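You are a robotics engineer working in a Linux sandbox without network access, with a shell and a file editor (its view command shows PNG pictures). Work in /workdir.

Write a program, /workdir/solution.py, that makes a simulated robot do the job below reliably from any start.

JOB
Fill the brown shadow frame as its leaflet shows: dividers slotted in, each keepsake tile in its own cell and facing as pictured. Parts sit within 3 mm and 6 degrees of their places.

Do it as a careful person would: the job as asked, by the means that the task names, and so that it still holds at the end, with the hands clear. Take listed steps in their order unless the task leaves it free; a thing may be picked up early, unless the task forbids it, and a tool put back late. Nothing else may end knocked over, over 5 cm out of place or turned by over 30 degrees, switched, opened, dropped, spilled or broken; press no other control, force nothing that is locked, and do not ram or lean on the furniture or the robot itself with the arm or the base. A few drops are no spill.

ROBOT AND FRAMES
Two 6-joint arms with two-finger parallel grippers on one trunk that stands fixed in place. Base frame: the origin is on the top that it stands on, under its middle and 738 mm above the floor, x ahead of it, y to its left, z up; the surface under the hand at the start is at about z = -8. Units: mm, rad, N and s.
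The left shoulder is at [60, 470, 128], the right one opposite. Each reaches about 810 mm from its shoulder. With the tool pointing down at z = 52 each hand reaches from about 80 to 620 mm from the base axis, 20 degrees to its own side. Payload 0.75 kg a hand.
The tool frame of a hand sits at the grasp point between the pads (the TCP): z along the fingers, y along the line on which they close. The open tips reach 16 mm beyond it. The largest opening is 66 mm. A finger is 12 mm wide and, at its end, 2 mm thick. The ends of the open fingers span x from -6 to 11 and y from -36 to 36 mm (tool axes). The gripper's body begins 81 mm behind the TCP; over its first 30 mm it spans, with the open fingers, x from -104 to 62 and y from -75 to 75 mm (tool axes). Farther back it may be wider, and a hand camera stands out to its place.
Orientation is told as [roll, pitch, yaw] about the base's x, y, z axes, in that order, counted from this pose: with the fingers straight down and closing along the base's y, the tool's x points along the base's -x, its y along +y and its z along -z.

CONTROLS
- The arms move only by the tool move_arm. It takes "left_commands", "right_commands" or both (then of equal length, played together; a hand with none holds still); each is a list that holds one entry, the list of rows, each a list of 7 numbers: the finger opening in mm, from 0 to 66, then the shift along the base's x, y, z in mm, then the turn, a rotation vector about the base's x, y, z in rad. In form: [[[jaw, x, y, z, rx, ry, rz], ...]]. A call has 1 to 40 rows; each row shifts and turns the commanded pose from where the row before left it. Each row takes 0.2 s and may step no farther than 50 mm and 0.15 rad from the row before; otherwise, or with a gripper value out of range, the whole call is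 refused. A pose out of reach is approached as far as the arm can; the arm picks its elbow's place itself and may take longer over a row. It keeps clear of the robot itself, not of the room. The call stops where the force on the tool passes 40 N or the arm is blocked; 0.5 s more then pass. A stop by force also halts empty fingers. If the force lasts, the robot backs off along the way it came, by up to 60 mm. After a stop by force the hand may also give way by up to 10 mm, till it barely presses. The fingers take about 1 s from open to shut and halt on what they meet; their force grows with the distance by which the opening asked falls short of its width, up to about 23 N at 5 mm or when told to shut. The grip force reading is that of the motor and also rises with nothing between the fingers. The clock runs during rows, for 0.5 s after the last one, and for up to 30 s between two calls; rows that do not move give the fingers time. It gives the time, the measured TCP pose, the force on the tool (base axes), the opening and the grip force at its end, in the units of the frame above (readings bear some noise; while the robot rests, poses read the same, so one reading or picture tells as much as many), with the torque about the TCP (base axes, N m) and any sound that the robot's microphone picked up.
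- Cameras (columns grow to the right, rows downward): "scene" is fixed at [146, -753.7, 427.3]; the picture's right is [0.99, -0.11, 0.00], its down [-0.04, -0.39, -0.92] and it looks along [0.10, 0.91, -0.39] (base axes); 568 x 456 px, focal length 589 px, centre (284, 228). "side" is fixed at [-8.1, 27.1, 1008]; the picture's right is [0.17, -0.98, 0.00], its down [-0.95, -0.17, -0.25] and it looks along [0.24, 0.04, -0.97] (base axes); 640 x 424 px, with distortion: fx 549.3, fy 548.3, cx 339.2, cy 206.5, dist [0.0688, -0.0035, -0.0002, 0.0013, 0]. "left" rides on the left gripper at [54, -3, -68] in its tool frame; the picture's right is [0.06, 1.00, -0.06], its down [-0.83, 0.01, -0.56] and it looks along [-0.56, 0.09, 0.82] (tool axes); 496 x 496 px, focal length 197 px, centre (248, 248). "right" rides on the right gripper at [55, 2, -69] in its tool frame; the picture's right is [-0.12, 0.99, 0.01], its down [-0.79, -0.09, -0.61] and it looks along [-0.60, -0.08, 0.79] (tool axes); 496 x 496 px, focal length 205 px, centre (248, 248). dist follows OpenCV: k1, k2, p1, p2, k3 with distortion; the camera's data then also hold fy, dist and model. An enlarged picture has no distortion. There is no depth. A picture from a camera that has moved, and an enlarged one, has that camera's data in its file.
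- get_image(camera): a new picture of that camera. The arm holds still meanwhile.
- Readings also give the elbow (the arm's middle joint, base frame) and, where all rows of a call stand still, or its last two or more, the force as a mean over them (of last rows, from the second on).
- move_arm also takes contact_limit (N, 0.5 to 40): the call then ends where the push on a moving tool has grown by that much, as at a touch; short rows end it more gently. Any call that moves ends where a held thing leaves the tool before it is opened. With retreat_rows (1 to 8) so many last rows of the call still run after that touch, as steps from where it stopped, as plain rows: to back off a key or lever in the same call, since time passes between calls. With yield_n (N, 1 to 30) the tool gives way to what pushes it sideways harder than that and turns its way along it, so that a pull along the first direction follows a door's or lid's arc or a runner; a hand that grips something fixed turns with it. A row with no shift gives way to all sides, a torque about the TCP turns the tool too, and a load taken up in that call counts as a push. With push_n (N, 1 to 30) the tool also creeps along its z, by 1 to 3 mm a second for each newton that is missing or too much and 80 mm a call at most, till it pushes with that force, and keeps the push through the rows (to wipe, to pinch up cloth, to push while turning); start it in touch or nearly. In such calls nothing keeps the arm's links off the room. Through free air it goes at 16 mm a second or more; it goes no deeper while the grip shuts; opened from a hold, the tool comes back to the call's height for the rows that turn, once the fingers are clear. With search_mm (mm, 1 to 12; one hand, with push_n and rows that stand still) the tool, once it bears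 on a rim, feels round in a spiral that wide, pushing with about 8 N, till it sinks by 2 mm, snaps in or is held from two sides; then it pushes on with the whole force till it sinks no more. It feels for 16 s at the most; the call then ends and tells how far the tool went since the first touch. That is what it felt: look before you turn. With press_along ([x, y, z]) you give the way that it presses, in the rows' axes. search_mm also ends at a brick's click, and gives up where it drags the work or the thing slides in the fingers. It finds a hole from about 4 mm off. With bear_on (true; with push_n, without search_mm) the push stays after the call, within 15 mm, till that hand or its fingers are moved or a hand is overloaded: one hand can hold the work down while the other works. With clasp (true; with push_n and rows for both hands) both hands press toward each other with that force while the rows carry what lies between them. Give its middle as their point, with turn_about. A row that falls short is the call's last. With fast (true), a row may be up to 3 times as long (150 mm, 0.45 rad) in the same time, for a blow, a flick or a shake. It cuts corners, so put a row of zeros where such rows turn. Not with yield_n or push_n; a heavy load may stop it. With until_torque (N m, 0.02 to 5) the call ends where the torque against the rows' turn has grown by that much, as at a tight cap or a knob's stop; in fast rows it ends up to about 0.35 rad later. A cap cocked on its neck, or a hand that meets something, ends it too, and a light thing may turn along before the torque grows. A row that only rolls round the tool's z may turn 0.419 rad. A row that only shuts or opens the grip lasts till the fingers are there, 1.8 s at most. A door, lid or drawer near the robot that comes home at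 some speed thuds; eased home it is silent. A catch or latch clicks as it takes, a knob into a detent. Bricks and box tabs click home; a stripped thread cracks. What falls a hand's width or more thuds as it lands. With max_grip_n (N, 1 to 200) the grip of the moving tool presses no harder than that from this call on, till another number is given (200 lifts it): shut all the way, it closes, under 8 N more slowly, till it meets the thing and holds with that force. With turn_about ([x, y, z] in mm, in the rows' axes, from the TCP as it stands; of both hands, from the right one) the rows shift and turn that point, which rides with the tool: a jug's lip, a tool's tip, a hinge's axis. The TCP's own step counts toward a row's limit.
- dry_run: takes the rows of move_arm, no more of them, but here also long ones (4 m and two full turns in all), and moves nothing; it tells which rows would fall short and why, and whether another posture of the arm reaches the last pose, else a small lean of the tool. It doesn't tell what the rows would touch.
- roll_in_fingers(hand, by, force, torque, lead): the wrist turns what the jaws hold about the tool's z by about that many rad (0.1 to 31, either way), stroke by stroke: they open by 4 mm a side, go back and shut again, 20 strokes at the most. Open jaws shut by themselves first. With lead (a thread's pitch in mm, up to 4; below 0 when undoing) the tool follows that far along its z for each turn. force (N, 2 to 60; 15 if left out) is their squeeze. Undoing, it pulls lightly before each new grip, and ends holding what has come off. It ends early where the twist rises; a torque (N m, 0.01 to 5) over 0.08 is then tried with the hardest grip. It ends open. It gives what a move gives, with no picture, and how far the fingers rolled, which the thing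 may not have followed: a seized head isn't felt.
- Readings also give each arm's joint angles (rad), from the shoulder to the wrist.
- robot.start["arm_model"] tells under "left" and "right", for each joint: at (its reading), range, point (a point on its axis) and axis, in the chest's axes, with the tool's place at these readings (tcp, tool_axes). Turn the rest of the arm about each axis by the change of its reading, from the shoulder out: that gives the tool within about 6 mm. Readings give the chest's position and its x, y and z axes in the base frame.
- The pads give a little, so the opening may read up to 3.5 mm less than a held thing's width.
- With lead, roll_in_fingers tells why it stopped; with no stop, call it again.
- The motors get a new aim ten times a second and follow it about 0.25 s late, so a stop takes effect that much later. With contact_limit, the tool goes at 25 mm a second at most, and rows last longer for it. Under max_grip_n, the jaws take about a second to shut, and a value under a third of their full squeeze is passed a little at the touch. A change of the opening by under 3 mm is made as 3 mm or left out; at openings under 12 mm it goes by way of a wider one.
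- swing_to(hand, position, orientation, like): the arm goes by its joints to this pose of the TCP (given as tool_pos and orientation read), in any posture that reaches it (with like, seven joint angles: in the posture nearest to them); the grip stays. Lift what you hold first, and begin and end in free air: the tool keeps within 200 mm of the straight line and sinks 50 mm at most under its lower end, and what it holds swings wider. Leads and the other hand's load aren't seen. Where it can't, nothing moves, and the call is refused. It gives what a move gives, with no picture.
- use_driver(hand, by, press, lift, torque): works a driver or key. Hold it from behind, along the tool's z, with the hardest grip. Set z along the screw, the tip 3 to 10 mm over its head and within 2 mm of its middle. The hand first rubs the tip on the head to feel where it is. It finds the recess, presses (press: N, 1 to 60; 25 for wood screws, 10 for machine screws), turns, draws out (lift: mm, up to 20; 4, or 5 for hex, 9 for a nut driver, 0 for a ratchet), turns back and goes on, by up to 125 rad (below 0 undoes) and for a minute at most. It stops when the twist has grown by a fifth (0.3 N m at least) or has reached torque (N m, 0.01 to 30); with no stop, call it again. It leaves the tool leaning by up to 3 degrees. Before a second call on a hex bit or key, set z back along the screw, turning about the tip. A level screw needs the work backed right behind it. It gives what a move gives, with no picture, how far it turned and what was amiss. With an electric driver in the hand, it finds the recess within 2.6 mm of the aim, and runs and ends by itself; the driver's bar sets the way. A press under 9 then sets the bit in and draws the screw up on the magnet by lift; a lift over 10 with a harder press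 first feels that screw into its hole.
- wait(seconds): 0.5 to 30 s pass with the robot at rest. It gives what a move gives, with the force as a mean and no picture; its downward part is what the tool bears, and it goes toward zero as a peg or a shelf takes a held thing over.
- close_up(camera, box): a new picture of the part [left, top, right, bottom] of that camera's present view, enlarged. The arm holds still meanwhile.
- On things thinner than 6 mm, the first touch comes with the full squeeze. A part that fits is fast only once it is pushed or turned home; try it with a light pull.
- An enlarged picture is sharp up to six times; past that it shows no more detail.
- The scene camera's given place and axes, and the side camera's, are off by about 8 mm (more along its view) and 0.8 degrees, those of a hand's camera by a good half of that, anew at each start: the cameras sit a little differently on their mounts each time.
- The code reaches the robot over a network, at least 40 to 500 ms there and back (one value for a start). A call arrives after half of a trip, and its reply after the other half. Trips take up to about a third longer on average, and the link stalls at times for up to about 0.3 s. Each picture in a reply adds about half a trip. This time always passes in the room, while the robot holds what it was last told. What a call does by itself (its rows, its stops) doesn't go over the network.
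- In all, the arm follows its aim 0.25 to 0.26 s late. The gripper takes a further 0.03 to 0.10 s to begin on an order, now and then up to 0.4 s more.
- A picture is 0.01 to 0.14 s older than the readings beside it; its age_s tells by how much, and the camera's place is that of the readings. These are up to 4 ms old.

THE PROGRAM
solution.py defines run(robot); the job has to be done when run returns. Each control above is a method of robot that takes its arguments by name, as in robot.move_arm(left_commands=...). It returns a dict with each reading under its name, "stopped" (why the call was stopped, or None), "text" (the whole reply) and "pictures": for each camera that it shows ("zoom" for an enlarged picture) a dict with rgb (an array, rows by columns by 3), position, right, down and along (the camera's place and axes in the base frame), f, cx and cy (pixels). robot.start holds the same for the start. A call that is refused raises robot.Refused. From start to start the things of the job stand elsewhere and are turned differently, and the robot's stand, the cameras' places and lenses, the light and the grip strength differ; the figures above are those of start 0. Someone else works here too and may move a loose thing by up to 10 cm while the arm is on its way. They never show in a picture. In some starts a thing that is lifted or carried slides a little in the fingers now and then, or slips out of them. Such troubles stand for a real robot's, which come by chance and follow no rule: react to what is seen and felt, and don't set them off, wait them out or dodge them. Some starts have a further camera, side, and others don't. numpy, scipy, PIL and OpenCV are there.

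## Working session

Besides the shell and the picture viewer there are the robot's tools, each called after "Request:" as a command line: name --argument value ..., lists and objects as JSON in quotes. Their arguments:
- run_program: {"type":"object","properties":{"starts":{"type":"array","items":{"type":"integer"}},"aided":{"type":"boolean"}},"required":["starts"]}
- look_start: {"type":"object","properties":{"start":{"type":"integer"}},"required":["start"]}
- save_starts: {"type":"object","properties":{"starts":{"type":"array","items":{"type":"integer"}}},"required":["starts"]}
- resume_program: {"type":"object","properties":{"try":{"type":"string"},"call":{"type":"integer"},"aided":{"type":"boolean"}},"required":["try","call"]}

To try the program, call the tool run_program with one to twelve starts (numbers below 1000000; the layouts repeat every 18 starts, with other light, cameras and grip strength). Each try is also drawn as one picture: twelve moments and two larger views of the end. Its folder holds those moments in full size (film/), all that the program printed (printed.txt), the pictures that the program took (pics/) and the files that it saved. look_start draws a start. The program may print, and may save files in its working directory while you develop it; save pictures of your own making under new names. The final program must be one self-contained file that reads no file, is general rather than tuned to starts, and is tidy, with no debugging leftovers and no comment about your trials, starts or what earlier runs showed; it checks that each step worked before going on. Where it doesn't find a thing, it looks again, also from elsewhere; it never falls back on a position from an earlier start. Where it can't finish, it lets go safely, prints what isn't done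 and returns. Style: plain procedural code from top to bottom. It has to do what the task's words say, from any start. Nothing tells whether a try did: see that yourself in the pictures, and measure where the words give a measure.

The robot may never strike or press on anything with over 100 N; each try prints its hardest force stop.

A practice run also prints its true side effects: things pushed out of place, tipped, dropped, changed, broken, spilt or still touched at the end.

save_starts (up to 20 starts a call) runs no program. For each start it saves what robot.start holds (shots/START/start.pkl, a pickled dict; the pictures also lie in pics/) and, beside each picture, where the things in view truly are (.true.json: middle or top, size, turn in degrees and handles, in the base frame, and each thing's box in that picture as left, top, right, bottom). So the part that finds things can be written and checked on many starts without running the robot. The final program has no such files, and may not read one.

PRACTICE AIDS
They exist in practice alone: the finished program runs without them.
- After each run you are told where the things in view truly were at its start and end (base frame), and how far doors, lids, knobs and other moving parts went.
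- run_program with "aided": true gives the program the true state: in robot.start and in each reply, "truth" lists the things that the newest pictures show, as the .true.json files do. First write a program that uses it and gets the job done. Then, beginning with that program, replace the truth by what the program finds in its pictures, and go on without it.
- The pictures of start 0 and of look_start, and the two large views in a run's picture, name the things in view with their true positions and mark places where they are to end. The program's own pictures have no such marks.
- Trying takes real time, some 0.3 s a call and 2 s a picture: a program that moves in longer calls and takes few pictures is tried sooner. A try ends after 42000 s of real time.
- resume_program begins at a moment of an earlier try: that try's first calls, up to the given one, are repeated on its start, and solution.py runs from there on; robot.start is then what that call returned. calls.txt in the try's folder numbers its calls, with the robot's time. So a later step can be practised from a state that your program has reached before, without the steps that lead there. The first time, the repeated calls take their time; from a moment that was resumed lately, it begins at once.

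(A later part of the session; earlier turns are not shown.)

```bash
cd /workdir && cat src/65_finding.py src/70_grips.py
```

```text
# ---------------------------------------------------------------- finding the things

ON_TABLE = (4, 4, 1.5, 0.006, 0.006, 0.06)
CELL = np.array([57.1, 45.1])
TABLE_PLACES = grid(np.linspace(50, 490, 4), np.linspace(-370, 370, 6))
TWELVE_TURNS = np.arange(12) * np.pi / 12
SURVEY = [(270, 190, 420, 200), (200, 190, 260, 270), (140, 190, 90, 200), (190, 150, 230, 0)]
USUAL_POSTURES = [(STAND_HEIGHT, False), (0, False), (0, True)]
ALL_POSTURES = USUAL_POSTURES + [(STAND_HEIGHT, True), (16, True), (RIM, True)]


def others_of(world, thing):
    return [other for other in [world["frame"], world["stand"]] + world["loose"] if other and other is not thing]


def lies_over(point, thing, margin):
    """Whether a point lies over the frame or the stand, or within a margin round it."""
    half = corners(dict(thing, pose=np.eye(4))).max(0)
    return bool(np.all(np.abs(apply(inv(thing["pose"]), point))[:2] < half[:2] + margin))


def square_round(point, half):
    return point + half * grid((-1, 1), (-1, 1), (0,))


def survey(world):
    """Pictures of the whole table from both hands, from other places each time."""
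    views, change = [], world["surveys"] % 3
    world["surveys"] += 1
    for arm, (x, y, target_x, target_y) in itertools.product(world["arms"].values(), SURVEY):
        eye = np.array([x + 8 * change, (y - 45 * change) * arm["side"], 370 - 15 * change])
        if park(world, arm["other"]) and travel(world, arm, facing(arm, eye, (target_x, target_y * arm["side"], 0), 0)):
            views.append(look(arm))
    return views


def find_frame(world):
    """Find the frame and calibrate the arms on it. Gives the survey's views as calibrated, or None."""
    views = survey(world)
    for guess in spot(views, make_thing("frame", shift(0, 0, world["table"]), 1.0), TABLE_PLACES, TWELVE_TURNS, 7):
        view = visit(world, square_round(guess["pose"][:3, 3], 150), (-30, 0, 340))
        found = view and locate([view], guess, [], np.repeat((20, 0.08), 3), 60, 0.25)
        log("frame", guess["likeness"], found and found["score"])  # DEV
        if found and found["score"] > 0.7 and found["count"] > 300:
            world["frame"] = calibrate(world, dict(guess, pose=levelled(world, found["pose"])))
            break
    if not world["frame"]:
        return None
    world["table"], world["scale"] = world["frame"]["pose"][2, 3], world["frame"]["scale"]
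    for view in views:
        arm = world["arms"][view["arm"]]
        view["pose"] = forward(arm, view["q"] + arm["offset"])[0] @ arm["mount"]
    return views


def levelled(world, where):
    return shift(*where[:2, 3], world["table"]) @ spin(0, 0, yaw_of(where))


def relocate(world, thing, arms=None):
    """Measure the frame or the stand anew; it may have been pushed aside."""
    for offset in ((-20, 0, 330), (-70, 70, 330), (-70, -70, 330)):
        view = visit(world, square_round(thing["pose"][:3, 3], 190), offset, arms=arms)
        guess = dict(thing, pose=levelled(world, thing["pose"]))
        for guess in distinct(scan(view, guess, [], 120, np.linspace(-0.9, 0.9, 15), 5), 3) if view else []:
            found = locate([view], guess, [], ON_TABLE, 10, 0.1)
            log("relocate", thing["kind"], view["n"], guess["likeness"], found["score"], d6(found["pose"], thing["pose"]))  # DEV
            if found["score"] > 0.5 and found["count"] > 150:
                thing["pose"] = found["pose"]
                return True
    return False


def find_stand(world, views):
    stand = make_thing("stand", shift(0, 0, world["table"]), world["scale"])
    return next((guess for guess in spot(views, stand, TABLE_PLACES, TWELVE_TURNS, 7) if relocate(world, guess)), None)


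def find_leaflet(world, views):
    foot = make_thing("leaflet foot", shift(0, 0, world["table"]), 1.0)
    guesses = spot(views, foot, grid((330, 470), np.linspace(-220, 370, 5)), np.linspace(-2.3, -0.8, 16), 7)
    fits = [locate(views, make_thing("leaflet", guess["pose"], 1.0), [], (15, 15, 2, 0.01, 0.01, 0.1), 45, 0.1) for guess in guesses]
    log("leaflet", [round(found["score"], 2) for found in fits])  # DEV
    return max((found for found in fits if found["score"] > 0.25), key=lambda found: found["score"], default=None)


def tile_top(kind):
    """A grid of points on a tile as seen from straight above, and their colours."""
    eye = np.array([0, 0, 1e5])
    ways = unit(grid(np.arange(-24, 24.1, 0.5), np.arange(-18, 18.1, 0.5), (0,)) - eye)
    depth, colour = cast([make_thing(kind, np.eye(4), 1.0)], eye, ways)
    return (eye + ways * depth[:, None]).reshape(97, 73, 3), colour.reshape(97, 73, 3)


def same_way(first, second, points):
    """Above 0 where the keepsake faces the same way in two pictures of a tile's top, below 0 where it is turned round."""
    keepsake = np.maximum(points, points[::-1, ::-1])[..., 2] > BASE_HEIGHT + 1
    inner = cv2.erode(keepsake.astype(np.uint8), np.ones((7, 7))) > 0
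    a, b = (cv2.GaussianBlur(tones(picture) - tones(picture[::-1, ::-1]), (0, 0), 2) for picture in (first, second))
    return float(unit(a[inner].ravel()) @ unit(b[inner].ravel()))


def read_plan(view, plan):
    """Each tile's place in the frame and its picture, in the leaflet's order: row by row from the top."""
    def drawn(points):
        return sample(view["image"], pixels(view, apply(placement(plan), points * (1, 1, 0))))

    paper = np.median(drawn(grid(range(-80, 81, 8), (-82, 82), (0,))[None])[0], axis=0)
    seats = [shift(*(CELL * (i, j)), FLOOR) for j in (1, 0, -1) for i in (1, 0, -1)]
    costs, readings = np.zeros((len(seats), len(BASE_COLOURS))), {}
    for (row, seat), (column, kind) in itertools.product(enumerate(seats), enumerate(BASE_COLOURS)):
        points, colours = tile_top(kind)
        seat = seat @ HALF_TURN if same_way(drawn(apply(seat, points)), colours, points) < -0.1 else seat
        picture = drawn(apply(seat, points)) * PAPER / paper
        costs[row, column] = norm(tones(picture) - tones(colours), axis=2).mean()
        readings[row, column] = kind, dict(seat=seat, picture=picture)
    chosen = linear_sum_assignment(costs)
    log("plan", costs[chosen], *[f"{readings[k][0]}{k[0]}/{yaw_of(readings[k][1]['seat']):.0f}" for k in zip(*chosen)])  # DEV
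    return dict(readings[key] for key in zip(*chosen)) if costs[chosen].max() < 0.45 else None


def read_leaflet(world):
    """Look closely at the leaflet's picture from above and read it. None if it can't be made out."""
    leaflet = world["leaflet"]["pose"]
    plan = make_thing("plan", leaflet @ PLAN, PLAN_SCALE)
    paper = [backdrop(plan["pose"] @ shift(0, 0, -80), PAPER)]
    for offset in ((0, -200, 220), (70, -220, 170)):
        view = visit(world, corners(plan), leaflet[:3, :3] @ offset, 22)
        found = view and locate([view], plan, paper, (15, 15, 15, 0.1, 0.1, 0.1), 25, 0.06, plan["pose"])
        reading = found and found["score"] > 0.65 and read_plan(view, found)
        if reading:
            return reading
    return None


def spot_tile(world, views, kind):
    return spot(views, make_thing(kind, shift(0, 0, world["table"]), world["scale"]), TABLE_PLACES, TWELVE_TURNS, 2.5)


def fit_tile(world, view, guess):
    """The tile near a guess in a close view: on the table, or level or askew on the frame or the stand."""
    fixed, place = [world["frame"], world["stand"]], guess["pose"][:3, 3]
    fits, rests = [], (0, 12, RIM) if any(lies_over(place, thing, 25) for thing in fixed) else (0,)
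    for rest in rests:
        tile = dict(guess, pose=shift(*place[:2], world["table"] + rest))
        leans = [(0, 0), (0.4, 0), (-0.4, 0), (0, 0.35), (0, -0.35)] if rest == 12 else [(0, 0)]
        for tile, lean in itertools.product(distinct(scan(view, tile, [], 35, np.arange(36) * np.pi / 18, 1.5), 1), leans):
            tile = dict(tile, pose=tile["pose"] @ shift(0, 0, 18) @ spin(*lean, 0) @ shift(0, 0, -18))
            fits.append(locate([view], tile, [], (8, 8, 10, 0.2, 0.2, 0.1) if rest else ON_TABLE, 5, 0.15))
        if fits and fits[0]["score"] > 0.7:
            break
    return max(fits, key=lambda found: found["score"], default=None)


def inspect_tile(world, guess):
    """The tile as measured from close by, facing as the leaflet's picture of it does. None if it isn't there."""
    points, drawn = tile_top(guess["kind"])[0], world["plan"][guess["kind"]]["picture"]
    best, surest = None, -1
    for offset in ((-50, 0, 255), (-40, 110, 240), (-40, -110, 240)):
        view = visit(world, square_round(middle_of(guess), 42), offset)
        tile = view and fit_tile(world, view, guess)
        log("tile", guess["kind"], view and view["n"], tile and (round(tile["score"], 2), tile["count"], d6(tile["pose"])))  # DEV
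        if not tile or tile["score"] < 0.5 or tile["count"] < 80:
            break
        ways = [tile, locate([view], dict(tile, pose=tile["pose"] @ HALF_TURN), [], ON_TABLE, 3, 0.05)]
        tops = [sample(view["image"], pixels(view, apply(placement(way), points))) for way in ways]
        merits = [3 * way["score"] + same_way(top, drawn, points) for way, top in zip(ways, tops)]
        log("  facing", np.array(merits))  # DEV
        if np.ptp(merits) > surest:
            guess = best = ways[int(np.argmax(merits))]
            surest = np.ptp(merits)
        if surest > 0.7 or guess["kind"] == "spool":
            break
    return best


def find_tile(world, kind):
    """Look for a tile where it was last seen, then all over the table."""
    guesses = [thing for thing in world["loose"] if thing["kind"] == kind]
    world["loose"] = [thing for thing in world["loose"] if thing["kind"] != kind]
    for again in range(3):
        for guess in spot_tile(world, survey(world), kind) if again else guesses:
            tile = inspect_tile(world, make_thing(kind, guess["pose"], world["scale"]))
            if tile:
                world["loose"].append(tile)
                return [tile]
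    return []


def dividers_in(world, views, place, postures):
    """The loose dividers that two views show round a place. A posture is a height to rest on, and whether flat or not."""
    scale, frame, stand, found = world["scale"], world["frame"], world["stand"], []
    seen = [divider for rest, flat in postures
            for divider in distinct(stripes(views, np.r_[place[:2], world["table"] + rest * scale], flat, scale), 6)]
    for divider in sorted(seen, key=lambda divider: -divider["likeness"]):
        starts = [divider["pose"]] + [divider["pose"] @ shift(0, 0, DIVIDER_HEIGHT * scale) @ spin(np.pi, 0, 0)] * is_flat(divider)
        middle, lifted = middle_of(divider), divider["pose"][2, 3] > world["table"] + 4
        if is_flat(divider):
            borne = lifted == any(lies_over(middle, thing, 40 * lifted) for thing in (stand, frame))
        else:
            borne = lifted == lies_over(middle, stand, 1) and not lies_over(middle, frame, 3)
        if not borne or any(same_place(divider, other) for other in found):
            continue
        axes = shift(*middle_of(divider)) @ spin(0, 0, yaw_of(divider["pose"]))
        doubt = (4, 4, 3, 0.04, 0.04 if is_flat(divider) else 0.01, 0.05)
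        if is_flat(divider) and lifted:
            starts = [axes @ spin(roll, 0, 0) @ inv(axes) @ start for start in starts for roll in (0, -0.35, 0.35)]
            doubt = (4, 4, 5, 0.15, 0.08, 0.05)
        best = max((locate(views, dict(divider, pose=start), [stand, frame] + found, doubt, (8, 2), 0.01, axes) for start in starts),
                   key=lambda fitted: fitted["score"])
        log("  divider", best["kind"], is_flat(best), round(best["likeness"]), round(best["score"], 2), best["count"], middle_of(best))  # DEV
        if best["score"] > 0.5 and best["count"] > 150:
            found.append(best)
    return found


def find_dividers(world, kind):
    """The loose dividers of a kind. It looks where one was let go or lost; while none is known, at the stand and elsewhere."""
    def known(sure):
        return [thing for thing in world["loose"] if thing["kind"] == kind and thing["sure"] == sure]

    lost = [middle_of(thing)[:2] for thing in known(False)]
    if lost:
        relocate(world, world["stand"])
    places = lost + [world["stand"]["pose"][:2, 3], world["frame"]["pose"][:2, 3]] + list(grid((130, 330), (340, 170, 0, -200)))
    for number, place in enumerate(places):
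        if number >= len(lost) and known(True):
            break
        area = square_round(np.r_[place, world["table"] + 15], 135)
        views = [visit(world, area, offset, 0) for offset in ((-70, -25, 300), (70, 25, 300))]
        if all(views):
            found = dividers_in(world, views, place, ALL_POSTURES if lost or number else USUAL_POSTURES)
            elsewhere = [thing for thing in world["loose"] if thing["kind"] in BASE_COLOURS or (
                norm(middle_of(thing)[:2] - place) > 90 and not any(same_place(thing, other) for other in found))]
            world["loose"] = elsewhere + [dict(divider, sure=True) for divider in found]
    return known(True)
# ---------------------------------------------------------------- choosing a grip

GRIP_DEPTH, FLAT_DEPTH, HOVER = 13.0, 4.0, 32.0
QUARTER = np.pi / 2
STAR_POINTS = QUARTER + np.arange(5) * 0.4 * np.pi
# Where each part can be pinched: x, y, the direction in which the fingers close, the width there, and a cost.
PINCHES = {"long": [(x, 0, QUARTER, 3, abs(x) / 25) for x in (0, -15, 15, -40, 40)],
           "short": [(x, 0, QUARTER, 3, abs(x) / 20) for x in (0, -7, 7, -42, 42)],
           "spool": [(0, 0, angle, 22, abs(np.sin(2 * angle)) / 3) for angle in np.arange(4) * np.pi / 4],
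           "heart": [(0, 5.8, 0, 30.7, 0), (0, 0.5, QUARTER, 26, 1.5)],
           "star": [(2.6 * np.cos(angle), 2.6 * np.sin(angle) - 1.45, angle, 28, 0) for angle in STAR_POINTS],
           "photo": [(0, 0, 0, 33.7, 0), (0, 0, QUARTER, 25.7, 0)],
           "truck": [(-1, 0, QUARTER, 17.3, 0)]}


def pinch_pose(place, closing, tilt):
    """The tool pose with the fingertips at a place, leaning about the level line along which they close."""
    return shift(*place) @ spin(0, 0, closing - QUARTER) @ spin(0, tilt, 0) @ pose(DOWN, 0) @ shift(-PAD_X, 0, -TIP_Z)


def hand_room(things, tool, opening):
    """How far the fingers, and the rest of the hand, stay from the edges of these things."""
    edges = np.vstack([apply(inv(tool) @ placement(thing), part["edges"][:, :3]) for thing in things for part in thing["shape"]])
    x, y, back = edges[:, 0] - PAD_X, np.abs(edges[:, 1]), TIP_Z - edges[:, 2]
    gaps = [x - 5 - 0.195 * back, -x - 5 - 0.365 * back, y - opening / 2 - 1.7 - 0.44 * back, 2 - 3 * back]
    return np.max(gaps, axis=0).min(), (norm(edges[::4, None] - HAND[2:, :3], axis=2) - HAND[2:, 3]).min()


def pose_cost(world, arm, part, tool, opening):
    """How awkward it is to grip or let go of a part with the tool there; infinite where that can't be done."""
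    above = shift(0, 0, HOVER) @ tool
    room = min(clearance(world, tool), clearance(world, above))
    q = joints_for(arm, tool) if room > 6 else None
    if q is None or any(joints_for(arm, off) is None for off in (shift(0, 0, 8) @ above, tool @ shift(0, 0, -HOVER - 12))):
        return np.inf
    fingers, body = hand_room(others_of(world, part), tool, opening)
    body = min(body, (apply(tool, HAND[2:, :3])[:, 2] - HAND[2:, 3]).min() - world["table"])
    tight = [(5 - fingers) / 2, (12 - body) / 4, (25 - room) / 12, (0.9 - q[2]) / 0.2, (0.8 - q[4]) / 0.3, (abs(q[5]) - 1.8) / 0.7]
    return np.sum(np.maximum(tight, 0) ** 2) + 0.1 * abs(q[5]) if body > 3 else np.inf


def pinches_of(part, by_end):
    """Tool poses on a part, each with the width that it pinches and a cost. A flat divider is pinched by its edges."""
    scale, kind, tilts = part["scale"], part["kind"], (0, -0.25, 0.25, -0.5, 0.5)
    level, spots = shift(0, 0, TILE_HEIGHTS.get(kind, DIVIDER_HEIGHT) * scale - GRIP_DEPTH), PINCHES[kind]
    if is_flat(part):
        roll = -QUARTER * np.sign(part["pose"][2, 1])
        level = shift(0, 0, DIVIDER_HEIGHT * scale / 2) @ spin(roll, 0, 0) @ shift(0, 0, -FLAT_DEPTH)
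        spots = [(end * (HALF_LENGTH[kind] - x), 0, QUARTER, DIVIDER_HEIGHT, abs(x - 14) / 20) for end in (-1, 1) for x in (8, 14, 26)]
    elif by_end:
        spots, tilts = [(end * (HALF_LENGTH[kind] - 14), 0, QUARTER, 3, 0) for end in (-1, 1)], (-0.8, -0.65, -0.5, 0.5, 0.65, 0.8)
    pinches = [(level @ pinch_pose((x * scale, y * scale, 0), closing + flip, tilt), width * scale, cost + 4 * abs(tilt))
               for (x, y, closing, width, cost), flip, tilt in itertools.product(spots, (0, np.pi), tilts)]
    return [pinch for pinch in pinches if is_flat(part) or not by_end or pinch[0][0, 2] * pinch[0][0, 3] < 0]


def grip_options(world, part, arms=None, by_end=False):
    """The ways in which the arms can grip a part. A divider is gripped by an end if it is to be handed over."""
    options = []
    for arm, (grip, width, cost) in itertools.product(arms or world["arms"].values(), pinches_of(part, by_end)):
        opening = width + (10 if part["kind"] in HALF_LENGTH else 16)
        cost += world["variety"] * world["random"].random() + pose_cost(world, arm, part, part["pose"] @ grip, opening)
        if np.isfinite(cost):
            options.append(dict(arm=arm, part=part, grip=grip, width=width, opening=opening, cost=cost))
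    return sorted(options, key=lambda option: option["cost"])


def best_move(world, options, places):
    """Of these grips and these places for the part, the pair that suits best, or None."""
    best, least = None, np.inf
    for option, place in itertools.product(sorted(options, key=lambda option: option["cost"]), places):
        if option["cost"] < least:
            cost = option["cost"] + pose_cost(world, option["arm"], option["part"], place @ option["grip"], option["width"])
            if cost < least:
                best, least = dict(option, place=place, cost=cost), cost
    return best


def room_at(things, points):
    """How far points on the table lie from these things."""
    bare = np.ones((900, 1200), np.uint8)
    for thing in things:
        cv2.fillConvexPoly(bare, cv2.convexHull((corners(thing)[:, 1::-1] + (600, 200)).astype(np.int32)), 0)
    return sample(cv2.distanceTransform(bare, cv2.DIST_L2, 3), np.array(points)[..., 1::-1] + (600, 200))


def free_places(world, part):
    """Upright poses for a part on the bare table, those nearest to the middle of both arms' reach first."""
    spine = np.outer(np.linspace(-1, 1, 9), (HALF_LENGTH.get(part["kind"], 8), 0, 0))
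    places = [shift(x, y, world["table"]) @ spin(0, 0, yaw)
              for x, y, yaw in grid(range(130, 400, 30), range(-240, 241, 30), QUARTER * np.arange(4))]
    rooms = room_at(others_of(world, part) + [world["leaflet"]], [apply(place, spine) for place in places]).min(1)
    places = [place for place, room in zip(places, rooms) if room > 42]
    return sorted(places, key=lambda place: norm((place[:2, 3] - (220, 0)) * (0.5, 1)))


def hands_gap(arm, tool, other_tool):
    return gap_between(balls(arm, joints_for(arm, tool)), balls(arm["other"], joints_for(arm["other"], other_tool)))


def plan_taking(world, giving, seats):
    """Where the other hand can take a divider over, and by which grip, so as to reach a seat with it. Or None."""
    giver, part, taker = giving["arm"], giving["part"], giving["arm"]["other"]
    roll, turns = (-taker["side"] * np.pi / 4, (0, np.pi)) if is_flat(part) else (0, QUARTER * np.array([1, -1, 0.6, -0.6, 1.4, -1.4]))
    for x, turn in itertools.product((220, 170, 280), turns):
        meeting = shift(x, 0, world["table"] + 130) @ spin(roll, 0, 0) @ spin(0, 0, turn)
        if pose_cost(world, giver, part, meeting @ giving["grip"], 0) < 4:
            options = [option for option in grip_options(world, dict(part, pose=meeting), [taker])
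                       if hands_gap(giver, meeting @ giving["grip"], meeting @ option["grip"]) > 12]
            taking = best_move(world, [dict(option, part=part, meeting=meeting) for option in options], seats)
            if taking:
                return taking
    return None


def is_wedged(world, part):
    """Whether a divider stands askew with one end in a slot of the stand, or has been seen to lift the stand."""
    if part["kind"] not in HALF_LENGTH or is_flat(part) or not lies_over(middle_of(part), world["stand"], 0):
        return False
    local = inv(placement(world["stand"])) @ placement(part)
    slope = np.tan(yaw_of(local))
    at_blocks = local[1, 3] + slope * (np.array([-55, 55]) - local[0, 3])
    return (0.075 < abs(slope) < 0.15 and np.abs(at_blocks % 40 - 20).min() < 4) or any(same_place(part, it) for it in world["stuck"])


def plan_press(world, giving):
    """The tool pose in which the free hand best holds the stand down against the lift of the other, or None."""
    def from_edges(point):
        return np.r_[(70, 80) - point[:2], (70, 80) + point[:2]]

    arm, stand, lifting = giving["arm"]["other"], placement(world["stand"]), giving["part"]["pose"] @ giving["grip"]
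    levers = np.maximum(from_edges(apply(inv(stand) @ lifting, (PAD_X, 0, TIP_Z))), 1)
    for spot in sorted(grid(range(-60, 61, 10), range(-70, 71, 7), (STAND_HEIGHT,)), key=lambda at: -(from_edges(at) / levers).min()):
        for closing, tilt in itertools.product(yaw_of(giving["part"]["pose"]) + QUARTER * np.arange(4), (0, -0.3, 0.3)):
            tool = pinch_pose(apply(stand, spot) + (0, 0, 2), closing, tilt)
            if hand_room(others_of(world, None), tool, 0)[0] > 5 and pose_cost(world, arm, None, tool, 0) < 6:
                if giving["slide"].any() or hands_gap(arm, tool, lifting) > 15:
                    return tool
    return None


def plan_lift(world, part):
    """A grip on a wedged divider's end for the arm that is farther off, with the slide of the stand that it needs. Or None."""
    stand, plans = world["stand"], []
    arm = max(world["arms"].values(), key=lambda arm: norm(arm["points"][0] - stand["pose"][:3, 3]))
    toward = unit((arm["points"][0] - stand["pose"][:3, 3]) * (1, 1, 0))
    staying = [thing for thing in world["loose"] if not lies_over(middle_of(thing), stand, 0)]
    outline = apply(placement(stand), grid(range(-90, 91, 20), range(-80, 81, 20), (0,)))
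    for far, turn in [(0, 0)] + list(itertools.product(range(25, 131, 15), (0, -0.5, 0.5, -1, 1))):
        slide = far * rot((0, 0, turn)) @ toward
        if not far:
            options = grip_options(world, part, [arm], by_end=True)
        elif room_at(staying + [world["frame"], world["leaflet"]], [outline + slide]).min() > 3:
            moved = dict(world, stand=dict(stand, pose=shift(*slide) @ stand["pose"]), loose=staying)
            options = grip_options(moved, dict(part, pose=shift(*slide * (1 - 8 / far)) @ part["pose"]), [arm], by_end=True)
        else:
            continue
        plans += [dict(option, part=part, slide=slide, cost=option["cost"] + 8 * (far > 0) + far / 20) for option in options[:1]]
        if plans and plans[-1]["cost"] < 17:
            break
    return min(plans, key=lambda plan: plan["cost"], default=None)
```

```bash
cd /workdir && cat src/75_handling.py src/80_inserting.py src/90_main.py
```

```text
# ---------------------------------------------------------------- picking up and setting down

TILE_GRIP, EDGE_GRIP, FULL_GRIP = 9, 14, 200
PRESS = 8.0
TIPS = np.array([(PAD_X, -15, TIP_Z), (PAD_X, 15, TIP_Z)])
PADS = shift(PAD_X, 0, 10) @ ON_EDGE


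def holds(move):
    return abs(move["arm"]["opening"] - move["shut"]) < (1.2 if move["width"] < 6 else 5)


def held_part(move):
    """The part, at the pose that it now has in the fingers."""
    move["part"]["pose"] = tool_pose(move["arm"]) @ move["held"]
    return move["part"]


def grasp(world, move):
    """Look at the part once more from just above it, then close the fingers on it. Tells whether they hold it."""
    arm, part, grip = move["arm"], move["part"], move["grip"]
    divider, flat, offered = part["kind"] in HALF_LENGTH, is_flat(part), "meeting" in move
    part["sure"], arm["jaw"] = False, 50.0
    if not travel(world, arm, part["pose"] @ grip @ shift(0, 0, -HOVER - 12 * flat)):
        return False
    move["view"] = look(arm, None if divider else corners(part))
    axes = part["pose"] @ shift(0, 0, DIVIDER_HEIGHT / 2) @ ON_EDGE if flat else part["pose"]
    doubt = (3, 3, 3, 0.06, 0.03, 0.04) if abs(axes[2, 2]) < 0.998 else (3, 3, 1.5, 0.008, 0.008, 0.04)
    found = locate([move["view"]], part, others_of(world, part), doubt, (30, 7) if divider and not offered else 7, 0.04, axes)
    log("hover", move["view"]["n"], round(found["score"], 2), found["count"], d6(found["pose"], part["pose"]))  # DEV
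    if found["score"] < (0.35 if offered else 0.45) or found["count"] < 30:
        return False
    part["pose"], arm["jaw"] = found["pose"], move["opening"]
    goal = part["pose"] @ grip
    settle(arm, goal @ shift(0, 0, -GRIP_DEPTH - 6), TIPS, (1.0, 1.5), 7)
    if not lower(arm, goal):
        return False
    if flat:
        log("  pressing", arm["force"], difference(tool_pose(arm), goal)[:3])  # DEV
        send(arm, [arm["q"] + arm["sag"]] * 3)
        log("  pressing", arm["force"], difference(tool_pose(arm), goal)[:3])  # DEV
    elif norm(apply(tool_pose(arm), TIPS) - apply(goal, TIPS), axis=1).max() > 2:
        settle(arm, goal, TIPS, (1.2, 1.2), 3)
    miss = difference(inv(goal) @ tool_pose(arm) @ PADS, PADS)
    set_jaw(arm, 0, max_grip_n=EDGE_GRIP if flat else FULL_GRIP if divider else TILE_GRIP)
    set_jaw(arm, 0)
    move["held"] = inv(grip @ nudged(np.eye(4), miss * (1, 0, 1, 0, 1, 0), PADS[:3, 3]))
    move["shut"], move["lay"] = arm["opening"], [part["pose"]] * flat
    log("shut", arm["opening"], round(move["width"], 1), miss)  # DEV
    world["holding"][arm["name"]] = move
    if max(0.8, move["width"] - 5.5) < arm["opening"] < move["width"] + 3:
        return True
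    let_go(world, move)
    return False


def let_go(world, move):
    """Open the fingers a little and draw the hand back."""
    arm = move["arm"]
    set_jaw(arm, max(arm["jaw"], move["width"] + 10), max_grip_n=FULL_GRIP)
    world["holding"].pop(arm["name"], None)
    return glide(arm, tool_pose(arm) @ shift(0, 0, -HOVER), 10)


def measure_hold(world, move, views, margin):
    """Measure the part in the fingers. Its old pose stays unless a new one fits better by the margin."""
    part, tool = held_part(move), tool_pose(move["arm"])
    others = others_of(world, part)
    doubt = (3, 3, 0.5, 0.008, 0.008, 0.08) if move["width"] < 6 else (3, 2, 1.5, 0.2 if move["lay"] else 0.02, 0.06, 0.06)
    kept = fit(views, part, others, np.full(6, 1e-5), 1.0)
    found = locate(views, part, others, doubt, 7, 0.2, tool @ PADS)
    log("    hold", views[0]["n"], np.array([kept["score"], found["score"]]), found["count"], d6(found["pose"], part["pose"]))  # DEV
    if found["score"] > max(kept["score"] + margin, 0.3):
        move["held"] = inv(tool) @ found["pose"]
    return held_part(move)


def lift(world, move):
    """Grip a part and lift it. Tells whether it came along."""
    arm = move["arm"]
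    log("== pick", move["part"]["kind"], arm["name"], round(move["cost"], 1), d6(move["grip"] @ pose(DOWN, 0)))  # DEV
    return grasp(world, move) and glide(arm, raised(arm, tool_pose(arm), tool_pose(arm)[2, 3] + HOVER), 10) and holds(move)


def pick(world, move):
    """Lift a part and see that it came alone and how it hangs. A divider that brings the stand along is put back."""
    arm, part, stand = move["arm"], move["part"], world["stand"]
    if not (park(world, arm["other"]) and lift(world, move)):
        return False
    stood = dict(part)
    held_part(move)
    if part["kind"] in BASE_COLOURS:
        measure_hold(world, move, [look(arm, corners(part))], 0)
    elif lies_over(middle_of(stood), stand, 0) and not move["lay"]:
        others = [thing for thing in others_of(world, stand) if thing is not part]
        before, after = (locate([view], stand, others + [divider], ON_TABLE, 12, 0.08)["score"]
                         for view, divider in ((move["view"], stood), (look(arm), part)))
        log("  stand stays?", round(before, 2), round(after, 2))  # DEV
        if after < 0.6 * before:
            world["stuck"].append(stood)
            lower(arm, stood["pose"] @ inv(move["held"]))
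            held_part(move)
            let_go(world, move)
            return False
    return True


def set_down(world, move, places):
    """Stand the held part in the first of these places that suits the arm, and let go of it."""
    arm = move["arm"]
    for goal in (place @ inv(move["held"]) for place in places):
        if not holds(move):
            break
        if pose_cost(world, arm, move["part"], goal, move["width"]) < 30 and travel(world, arm, shift(0, 0, 25) @ goal):
            settle(arm, shift(0, 0, 10) @ goal, TIPS, (2, 1.5), 4)
            lower(arm, shift(0, 0, -2) @ goal)
            break
    held_part(move)
    log("set down", holds(move), move["part"]["pose"][:3, 3])  # DEV
    let_go(world, move)


def relay(world, options, seats):
    """Move a part to a place from which an arm can bring it to its seat."""
    part = min(options, key=lambda option: option["cost"])["part"]
    without = dict(world, loose=[thing for thing in world["loose"] if thing is not part])
    for place in free_places(world, part)[:90:3]:
        move = best_move(world, [option for option in options if option["part"] is part], [place])
        onward = move and move["cost"] < 12 and best_move(without, grip_options(without, dict(part, pose=place)), seats)
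        if onward and onward["cost"] < 4:
            if pick(world, move):
                set_down(world, move, [place] + free_places(world, part))
            return True
    return False


def hand_over(world, giving, taking):
    """Pass a divider from hand to hand. Tells whether the second hand has it."""
    giver, taker, part = giving["arm"], taking["arm"], giving["part"]
    if not (park(world, taker) and travel(world, giver, taking["meeting"] @ giving["grip"]) and holds(giving)):
        return False
    measure_hold(world, giving, [look(giver, corners(held_part(giving)))], 0)
    view = visit(world, corners(part), (-90, 110 * taker["side"], 230), arms=[taker], alone=False)
    if view:
        axes = part["pose"] @ shift(0, 0, DIVIDER_HEIGHT / 2)
        seen = locate([view], part, others_of(world, part), (4, 4, 4, 0.05, 0.05, 0.03), 12, 0.05, axes)
        log("  offered", view["n"], round(seen["score"], 2), seen["count"], d6(seen["pose"], part["pose"]))  # DEV
        part["pose"] = seen["pose"] if seen["score"] > 0.4 else part["pose"]
    if not (holds(giving) and grasp(dict(world, gap=-10), taking)):
        glide(taker, tool_pose(taker) @ shift(0, 0, -HOVER))
        return False
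    let_go(world, giving)
    glide(giver, tool_pose(giver) @ shift(0, 0, -50))
    return park(world, giver) and holds(taking)


def slide_stand(world, arm, way):
    """Push the stand along the table with the fingertips that bear on it; they trail their aim by about a centimetre."""
    stand, start = world["stand"], tool_pose(arm)
    lower(arm, shift(*(way + 10 * unit(way) - (0, 0, PRESS))) @ start)
    moved = difference(tool_pose(arm), start)[:3] * (1, 1, 0)
    log("slid", way, moved, arm["force"])  # DEV
    for thing in [thing for thing in world["loose"] if lies_over(middle_of(thing), stand, 0)] + [stand]:
        thing.update(pose=shift(*moved) @ thing["pose"], sure=False)
    world["slid"] = world["slid"] + moved


def lift_wedged(world, giving, press):
    """Hold the stand down, and either slide it into the other hand's reach or let that hand lift the divider out."""
    giver, helper, lifted = giving["arm"], giving["arm"]["other"], False
    helper["jaw"] = 0.0
    if not (park(world, giver) and travel(world, helper, press @ shift(0, 0, -45))):
        return False
    settle(helper, press @ shift(0, 0, -30), TIPS, (2, 2), 4)
    if lower(helper, press) and lower(helper, shift(0, 0, -PRESS) @ press):
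        log("press", helper["force"], difference(tool_pose(helper), press)[:3])  # DEV
        if giving["slide"].any():
            slide_stand(world, helper, giving["slide"])
        else:
            lifted = lift(dict(world, gap=0), giving) and glide(giver, tool_pose(giver) @ shift(0, 0, -130)) and holds(giving)
        if lifted and norm(world["slid"]) > 30 and park(world, giver):
            held_part(giving)
            slide_stand(world, helper, -world["slid"])
    return glide(helper, tool_pose(helper) @ shift(0, 0, -45), 10) and lifted
# ---------------------------------------------------------------- inserting

DITHER = [(0, 0), (0, 0), (0, 0), (0.6, 0), (-0.6, 0), (0, 0.6), (0, -0.6), (0, 0), (1.1, 0.5), (-1.1, -0.5), (0.5, -1.1),
          (-0.5, 1.1), (0, 0)]


def feet(part):
    half = (HALF_LENGTH[part["kind"]], 1.5) if part["kind"] in HALF_LENGTH else (26.2, 20.2)
    return grid((-half[0], half[0]), (-half[1], half[1]), (0,)) * part["scale"]


def over_seat(world, move, height, aside=(0, 0)):
    """The tool pose that holds the part at a height over its seat."""
    return world["frame"]["pose"] @ move["seat"] @ shift(*aside, height) @ inv(move["held"])


def foot_offsets(world, part, seat):
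    return apply(inv(world["frame"]["pose"] @ seat) @ part["pose"], feet(part)) - feet(part)


def height_over_seat(world, move):
    return foot_offsets(world, held_part(move), move["seat"])[:, 2].max()


def watch(world, move):
    """Bring the free hand to where it sees the whole divider over its seat from the side."""
    helper, place = move["arm"]["other"], world["frame"]["pose"] @ move["seat"] @ shift(0, 0, 30)
    target, ends, options = place[:3, 3], apply(place, feet(move["part"])), []
    hand = apply(over_seat(world, move, 18), HAND[:, :3])
    for bearing, far, high in grid(helper["side"] * QUARTER + np.linspace(-1.3, 1.3, 13), (230, 290, 350), (150, 210)):
        eye = target + (far * np.cos(bearing), far * np.sin(bearing), high)
        hidden = (norm(np.cross(hand[:, None] - eye, unit(ends - eye)), axis=2) < HAND[:, 3:] + 10).any()
        goal = facing(helper, eye, target, bearing + np.pi)
        if clearance(world, goal) > 20 and (apply(goal, HAND[:, :3])[:, 2] - HAND[:, 3]).min() > world["table"] + 80:
            options.append((2 * np.cos(bearing - yaw_of(place)) ** 4 + far / 300 + 2 * hidden, goal))
    goals = [goal for _, goal in sorted(options, key=lambda option: option[0]) if joints_for(helper, goal) is not None]
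    return any(travel(world, helper, goal) for goal in goals if arm_room(world, helper, joints_for(helper, goal)) > 12)


def register(world, views):
    """Measure the frame in the first view, and correct the other cameras to agree. Gives the views that show it."""
    frame, good = world["frame"], []
    for view in views:
        start = dict(frame, pose=levelled(world, frame["pose"]))
        doubt, reach = ((3, 3, 3, 0.01, 0.01, 0.03), 12) if good else ((3, 3, 1.5, 0.005, 0.005, 0.03), 7)
        seen = locate([view], start, others_of(world, frame), doubt, reach, 0.04)
        log("    frame", view["n"], round(seen["score"], 2), seen["count"], d6(seen["pose"], frame["pose"]))  # DEV
        if seen["score"] < 0.55 or seen["count"] < 50:
            break
        if good:
            view["pose"] = frame["pose"] @ inv(seen["pose"]) @ view["pose"]
        else:
            frame["pose"] = seen["pose"]
        good.append(view)
    return good


def look_down(move):
    held_part(move)
    return look(move["arm"], apply(tool_pose(move["arm"]), grid((-15, 85), (-55, 55), (25,))))


def sight(world, move, watched, margin):
    """Measure the frame and the held part against each other. Tells whether the frame was seen."""
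    arm, part = move["arm"], move["part"]
    views = [look_down(move)]
    if watched:
        views.append(look(arm["other"], np.vstack([corners(world["frame"]), corners(part)]), 6))
    views = register(world, views)
    if views:
        measure_hold(world, move, views if part["kind"] in HALF_LENGTH else [look(arm, corners(part))], margin)
    log("  sight", d6(part["pose"], world["frame"]["pose"] @ move["seat"]), "held", d6(move["held"] @ np.eye(4), inv(move["grip"])))  # DEV
    return bool(views)


def sink(world, move, aside):
    """Take a part that has entered its seat down to the floor, rocking it where it sticks."""
    stalls = 0
    for _ in range(12):
        height = height_over_seat(world, move)
        if height < 1.2 or stalls > (4 if height > 3.5 else 1):
            break
        if not lower(move["arm"], over_seat(world, move, max(height - 8 - stalls, -3), aside), 0.003 * stalls):
            return False
        stalls = stalls + 1 if height_over_seat(world, move) > height - 2 else 0
        log("  sink", stalls, d6(move["part"]["pose"], world["frame"]["pose"] @ move["seat"]), move["arm"]["force"])  # DEV
    return height_over_seat(world, move) < 6


def insert(world, move):
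    """Line the held part up over its seat and lower it; where it lands on an edge, lift it and try again."""
    arm, part = move["arm"], move["part"]
    rim, watched = (RIM - FLOOR) * world["scale"], None
    for _ in range(3):
        if not (travel(world, arm, over_seat(world, move, rim + 32)) and holds(move)):
            return False
        if register(world, [look_down(move)]):
            watched = part["kind"] in HALF_LENGTH and watch(world, move)
            glide(arm, over_seat(world, move, rim + 12), 12)
            settle(arm, over_seat(world, move, rim + 6), apply(move["held"], feet(part)), (2, 2), 3)
            seen = sight(world, move, watched, 0 if watched else 0.08)
            for aside in DITHER:
                if not (seen and holds(move)):
                    break
                settle(arm, over_seat(world, move, rim + 3, aside), apply(move["held"], feet(part)), (0.55, 1.2), 9)
                log("  peck", aside, STEPS[-1][1], d6(held_part(move)["pose"], world["frame"]["pose"] @ move["seat"]))  # DEV
                lower(arm, over_seat(world, move, rim - 6, aside))
                seen = sight(world, move, watched, 0.08)
                if height_over_seat(world, move) < rim - 3 and sink(world, move, aside):
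                    return True
            if seen:
                return False
        if not relocate(world, world["frame"], [arm]):
            return False
    return False


def look_into_frame(world):
    """Two views of the frame from different sides, both in agreement with its pose."""
    frame = world["frame"]
    for _ in range(2):
        across = max((frame["pose"][:3, :3] @ (65, y, 0) for y in (-65, 65)), key=lambda way: abs(way[1]))
        views = [visit(world, corners(frame), side * across + (-20, 0, 280), 10) for side in (-1, 1)]
        views = register(world, [view for view in views if view])
        if views or not relocate(world, frame):
            break
    return views


def is_seated(world, views, part, seat):
    """Measure a part that was let go in the frame, and tell whether it sits in its seat."""
    starts = [world["frame"]["pose"] @ seat @ shift(0, 0, height) for height in (0, 5, 11)] + [part["pose"]]
    fits = [fit(views, dict(part, pose=start), others_of(world, part), (2, 2, 4, 0.03, 0.05, 0.03), 5) for start in starts]
    found = max(fits, key=lambda fitted: fitted["score"] + 0.05 * (fitted is fits[0]))
    part["pose"], part["sure"] = found["pose"], found["score"] > 0.4
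    log("seated?", part["kind"], views and views[0]["n"], np.array([f["score"] for f in fits]), d6(found["pose"], world["frame"]["pose"] @ seat))  # DEV
    return part["sure"] and np.abs(foot_offsets(world, part, seat)).max() < 3


def build_in(world, part):
    """From now on the part belongs to the frame's model: it hides and colours, but its edges aren't fitted."""
    frame = world["frame"]
    within = inv(placement(frame)) @ placement(part)
    frame["shape"] = frame["shape"] + [dict(piece, frame=within @ piece["frame"], edges=np.zeros((0, 6))) for piece in part["shape"]]
    world["loose"] = [thing for thing in world["loose"] if thing is not part]
# ---------------------------------------------------------------- the job


def make_world(robot):
    left, right = make_arm(robot, "left"), make_arm(robot, "right")
    left["other"], right["other"] = right, left
    return dict(arms=dict(left=left, right=right), holding={}, gap=35, table=-5.0, scale=1.0, frame=None, stand=None,
                leaflet=None, plan=None, loose=[], stuck=[], slid=np.zeros(3),
                surveys=0, variety=0, random=np.random.default_rng(0))


def get_bearings(world):
    """Find the frame, read the leaflet, and see where the stand and the tiles are. Tells whether all that worked."""
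    for _ in range(4):
        views = survey(world) if world["frame"] else find_frame(world)
        if not views:
            continue
        if not world["plan"]:
            world["leaflet"] = find_leaflet(world, views)
            world["plan"] = world["leaflet"] and read_leaflet(world)
        world["stand"] = world["plan"] and find_stand(world, views)
        if world["stand"]:
            world["loose"] = [tile for kind in BASE_COLOURS for tile in spot_tile(world, views, kind)[:1]]
            return True
    return False


def steps_of(world):
    """What goes where, in the leaflet's order. A part that is the same both ways round has two seats."""
    steps = [("long", shift(0, side * GROOVE_Y, FLOOR)) for side in (-1, 1)]
    steps += [("short", shift(side * GROOVE_X, 0, FLOOR) @ spin(0, 0, QUARTER)) for side in (-1, 1)]
    steps += [(kind, reading["seat"]) for kind, reading in world["plan"].items()]
    steps = [(kind, pose(seat[:3, :3], seat[:3, 3] * world["scale"])) for kind, seat in steps]
    return [(kind, [seat, seat @ HALF_TURN] if kind in ("long", "short", "spool") else [seat]) for kind, seat in steps]


def empty_hands(world):
    for move in list(world["holding"].values()):
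        if not holds(move):
            held_part(move)
        park(world, move["arm"]["other"])
        set_down(world, move, move["lay"] + free_places(world, move["part"]))


def fetch_wedged(world, giving, press, places):
    taking = None if giving["slide"].any() else plan_taking(world, giving, places)
    return taking if lift_wedged(world, giving, press) and taking and hand_over(world, giving, taking) else None


def plan_passing(world, part, places):
    """The grips of both hands for passing a divider to the one that then reaches one of these places, or None."""
    options = [option for arm in world["arms"].values() for option in grip_options(world, part, [arm], by_end=True)[:3]]
    plans = ((giving, plan_taking(world, giving, places)) for giving in sorted(options, key=lambda option: option["cost"]))
    return next((plan for plan in plans if plan[1]), None)


def fetch(world, kind, seats):
    """Get a part of this kind into a hand that can reach its seat. Gives that move, or None if it takes another go."""
    parts = find_dividers(world, kind) if kind in HALF_LENGTH else find_tile(world, kind)
    places = [world["frame"]["pose"] @ seat for seat in seats]
    dump(world, (kind, seats, parts))  # DEV
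    astray = [part for part in parts if lies_over(middle_of(part), world["frame"], 0)]
    parts = astray[:1] or [part for part in parts if not is_flat(part) and not is_wedged(world, part)] or parts[:1]
    if not parts:
        return None
    giving = is_wedged(world, parts[0]) and plan_lift(world, parts[0])
    press = plan_press(world, giving) if giving else None
    if press is not None:
        return fetch_wedged(world, giving, press, places)
    options = [option for part in parts if not is_flat(part) for option in grip_options(world, part)]
    move = best_move(world, options, places)
    if not move or move["cost"] > min(option["cost"] for option in options) + 6:
        passing = kind in HALF_LENGTH and plan_passing(world, parts[0], places)
        if passing:
            return passing[1] if pick(world, passing[0]) and hand_over(world, *passing) else None
        passing = is_flat(parts[0]) and plan_passing(world, parts[0], free_places(world, parts[0])[:8])
        if (passing and pick(world, passing[0]) and hand_over(world, *passing)) or (options and relay(world, options, places)):
            return None
    return move if move and pick(world, move) else None


def put_in(world, kind, seats):
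    """Bring a part of this kind to its seat, trying again in other ways till it is seen to sit there."""
    for attempt in range(9):
        world["variety"] = np.clip(attempt - 2, 0, 3)
        move = fetch(world, kind, seats)
        if move:
            move["seat"] = inv(world["frame"]["pose"]) @ move["place"]
            if insert(world, move):
                let_go(world, move)
                if is_seated(world, look_into_frame(world), move["part"], move["seat"]):
                    build_in(world, move["part"])
                    return True
        empty_hands(world)
    return False


def run(robot):
    world = make_world(robot)
    undone = ["long", "long", "short", "short"] + list(BASE_COLOURS)
    try:
        if get_bearings(world):
            for kind, seats in steps_of(world):
                if not put_in(world, kind, seats):
                    break
                undone.remove(kind)
        else:
            print("The frame, its leaflet or the dividers' stand could not be made out.")
    except robot.Refused as refusal:
        print("The robot refused a call:", refusal)
    empty_hands(world)
    for arm in 2 * list(world["arms"].values()):
        park(world, arm)
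    names = [kind + (" divider" if kind in HALF_LENGTH else " tile") for kind in undone]
    print("Not in the frame: " + ", ".join(names) + "." if names else "The frame is filled as its leaflet shows.")
    summary()  # DEV
```

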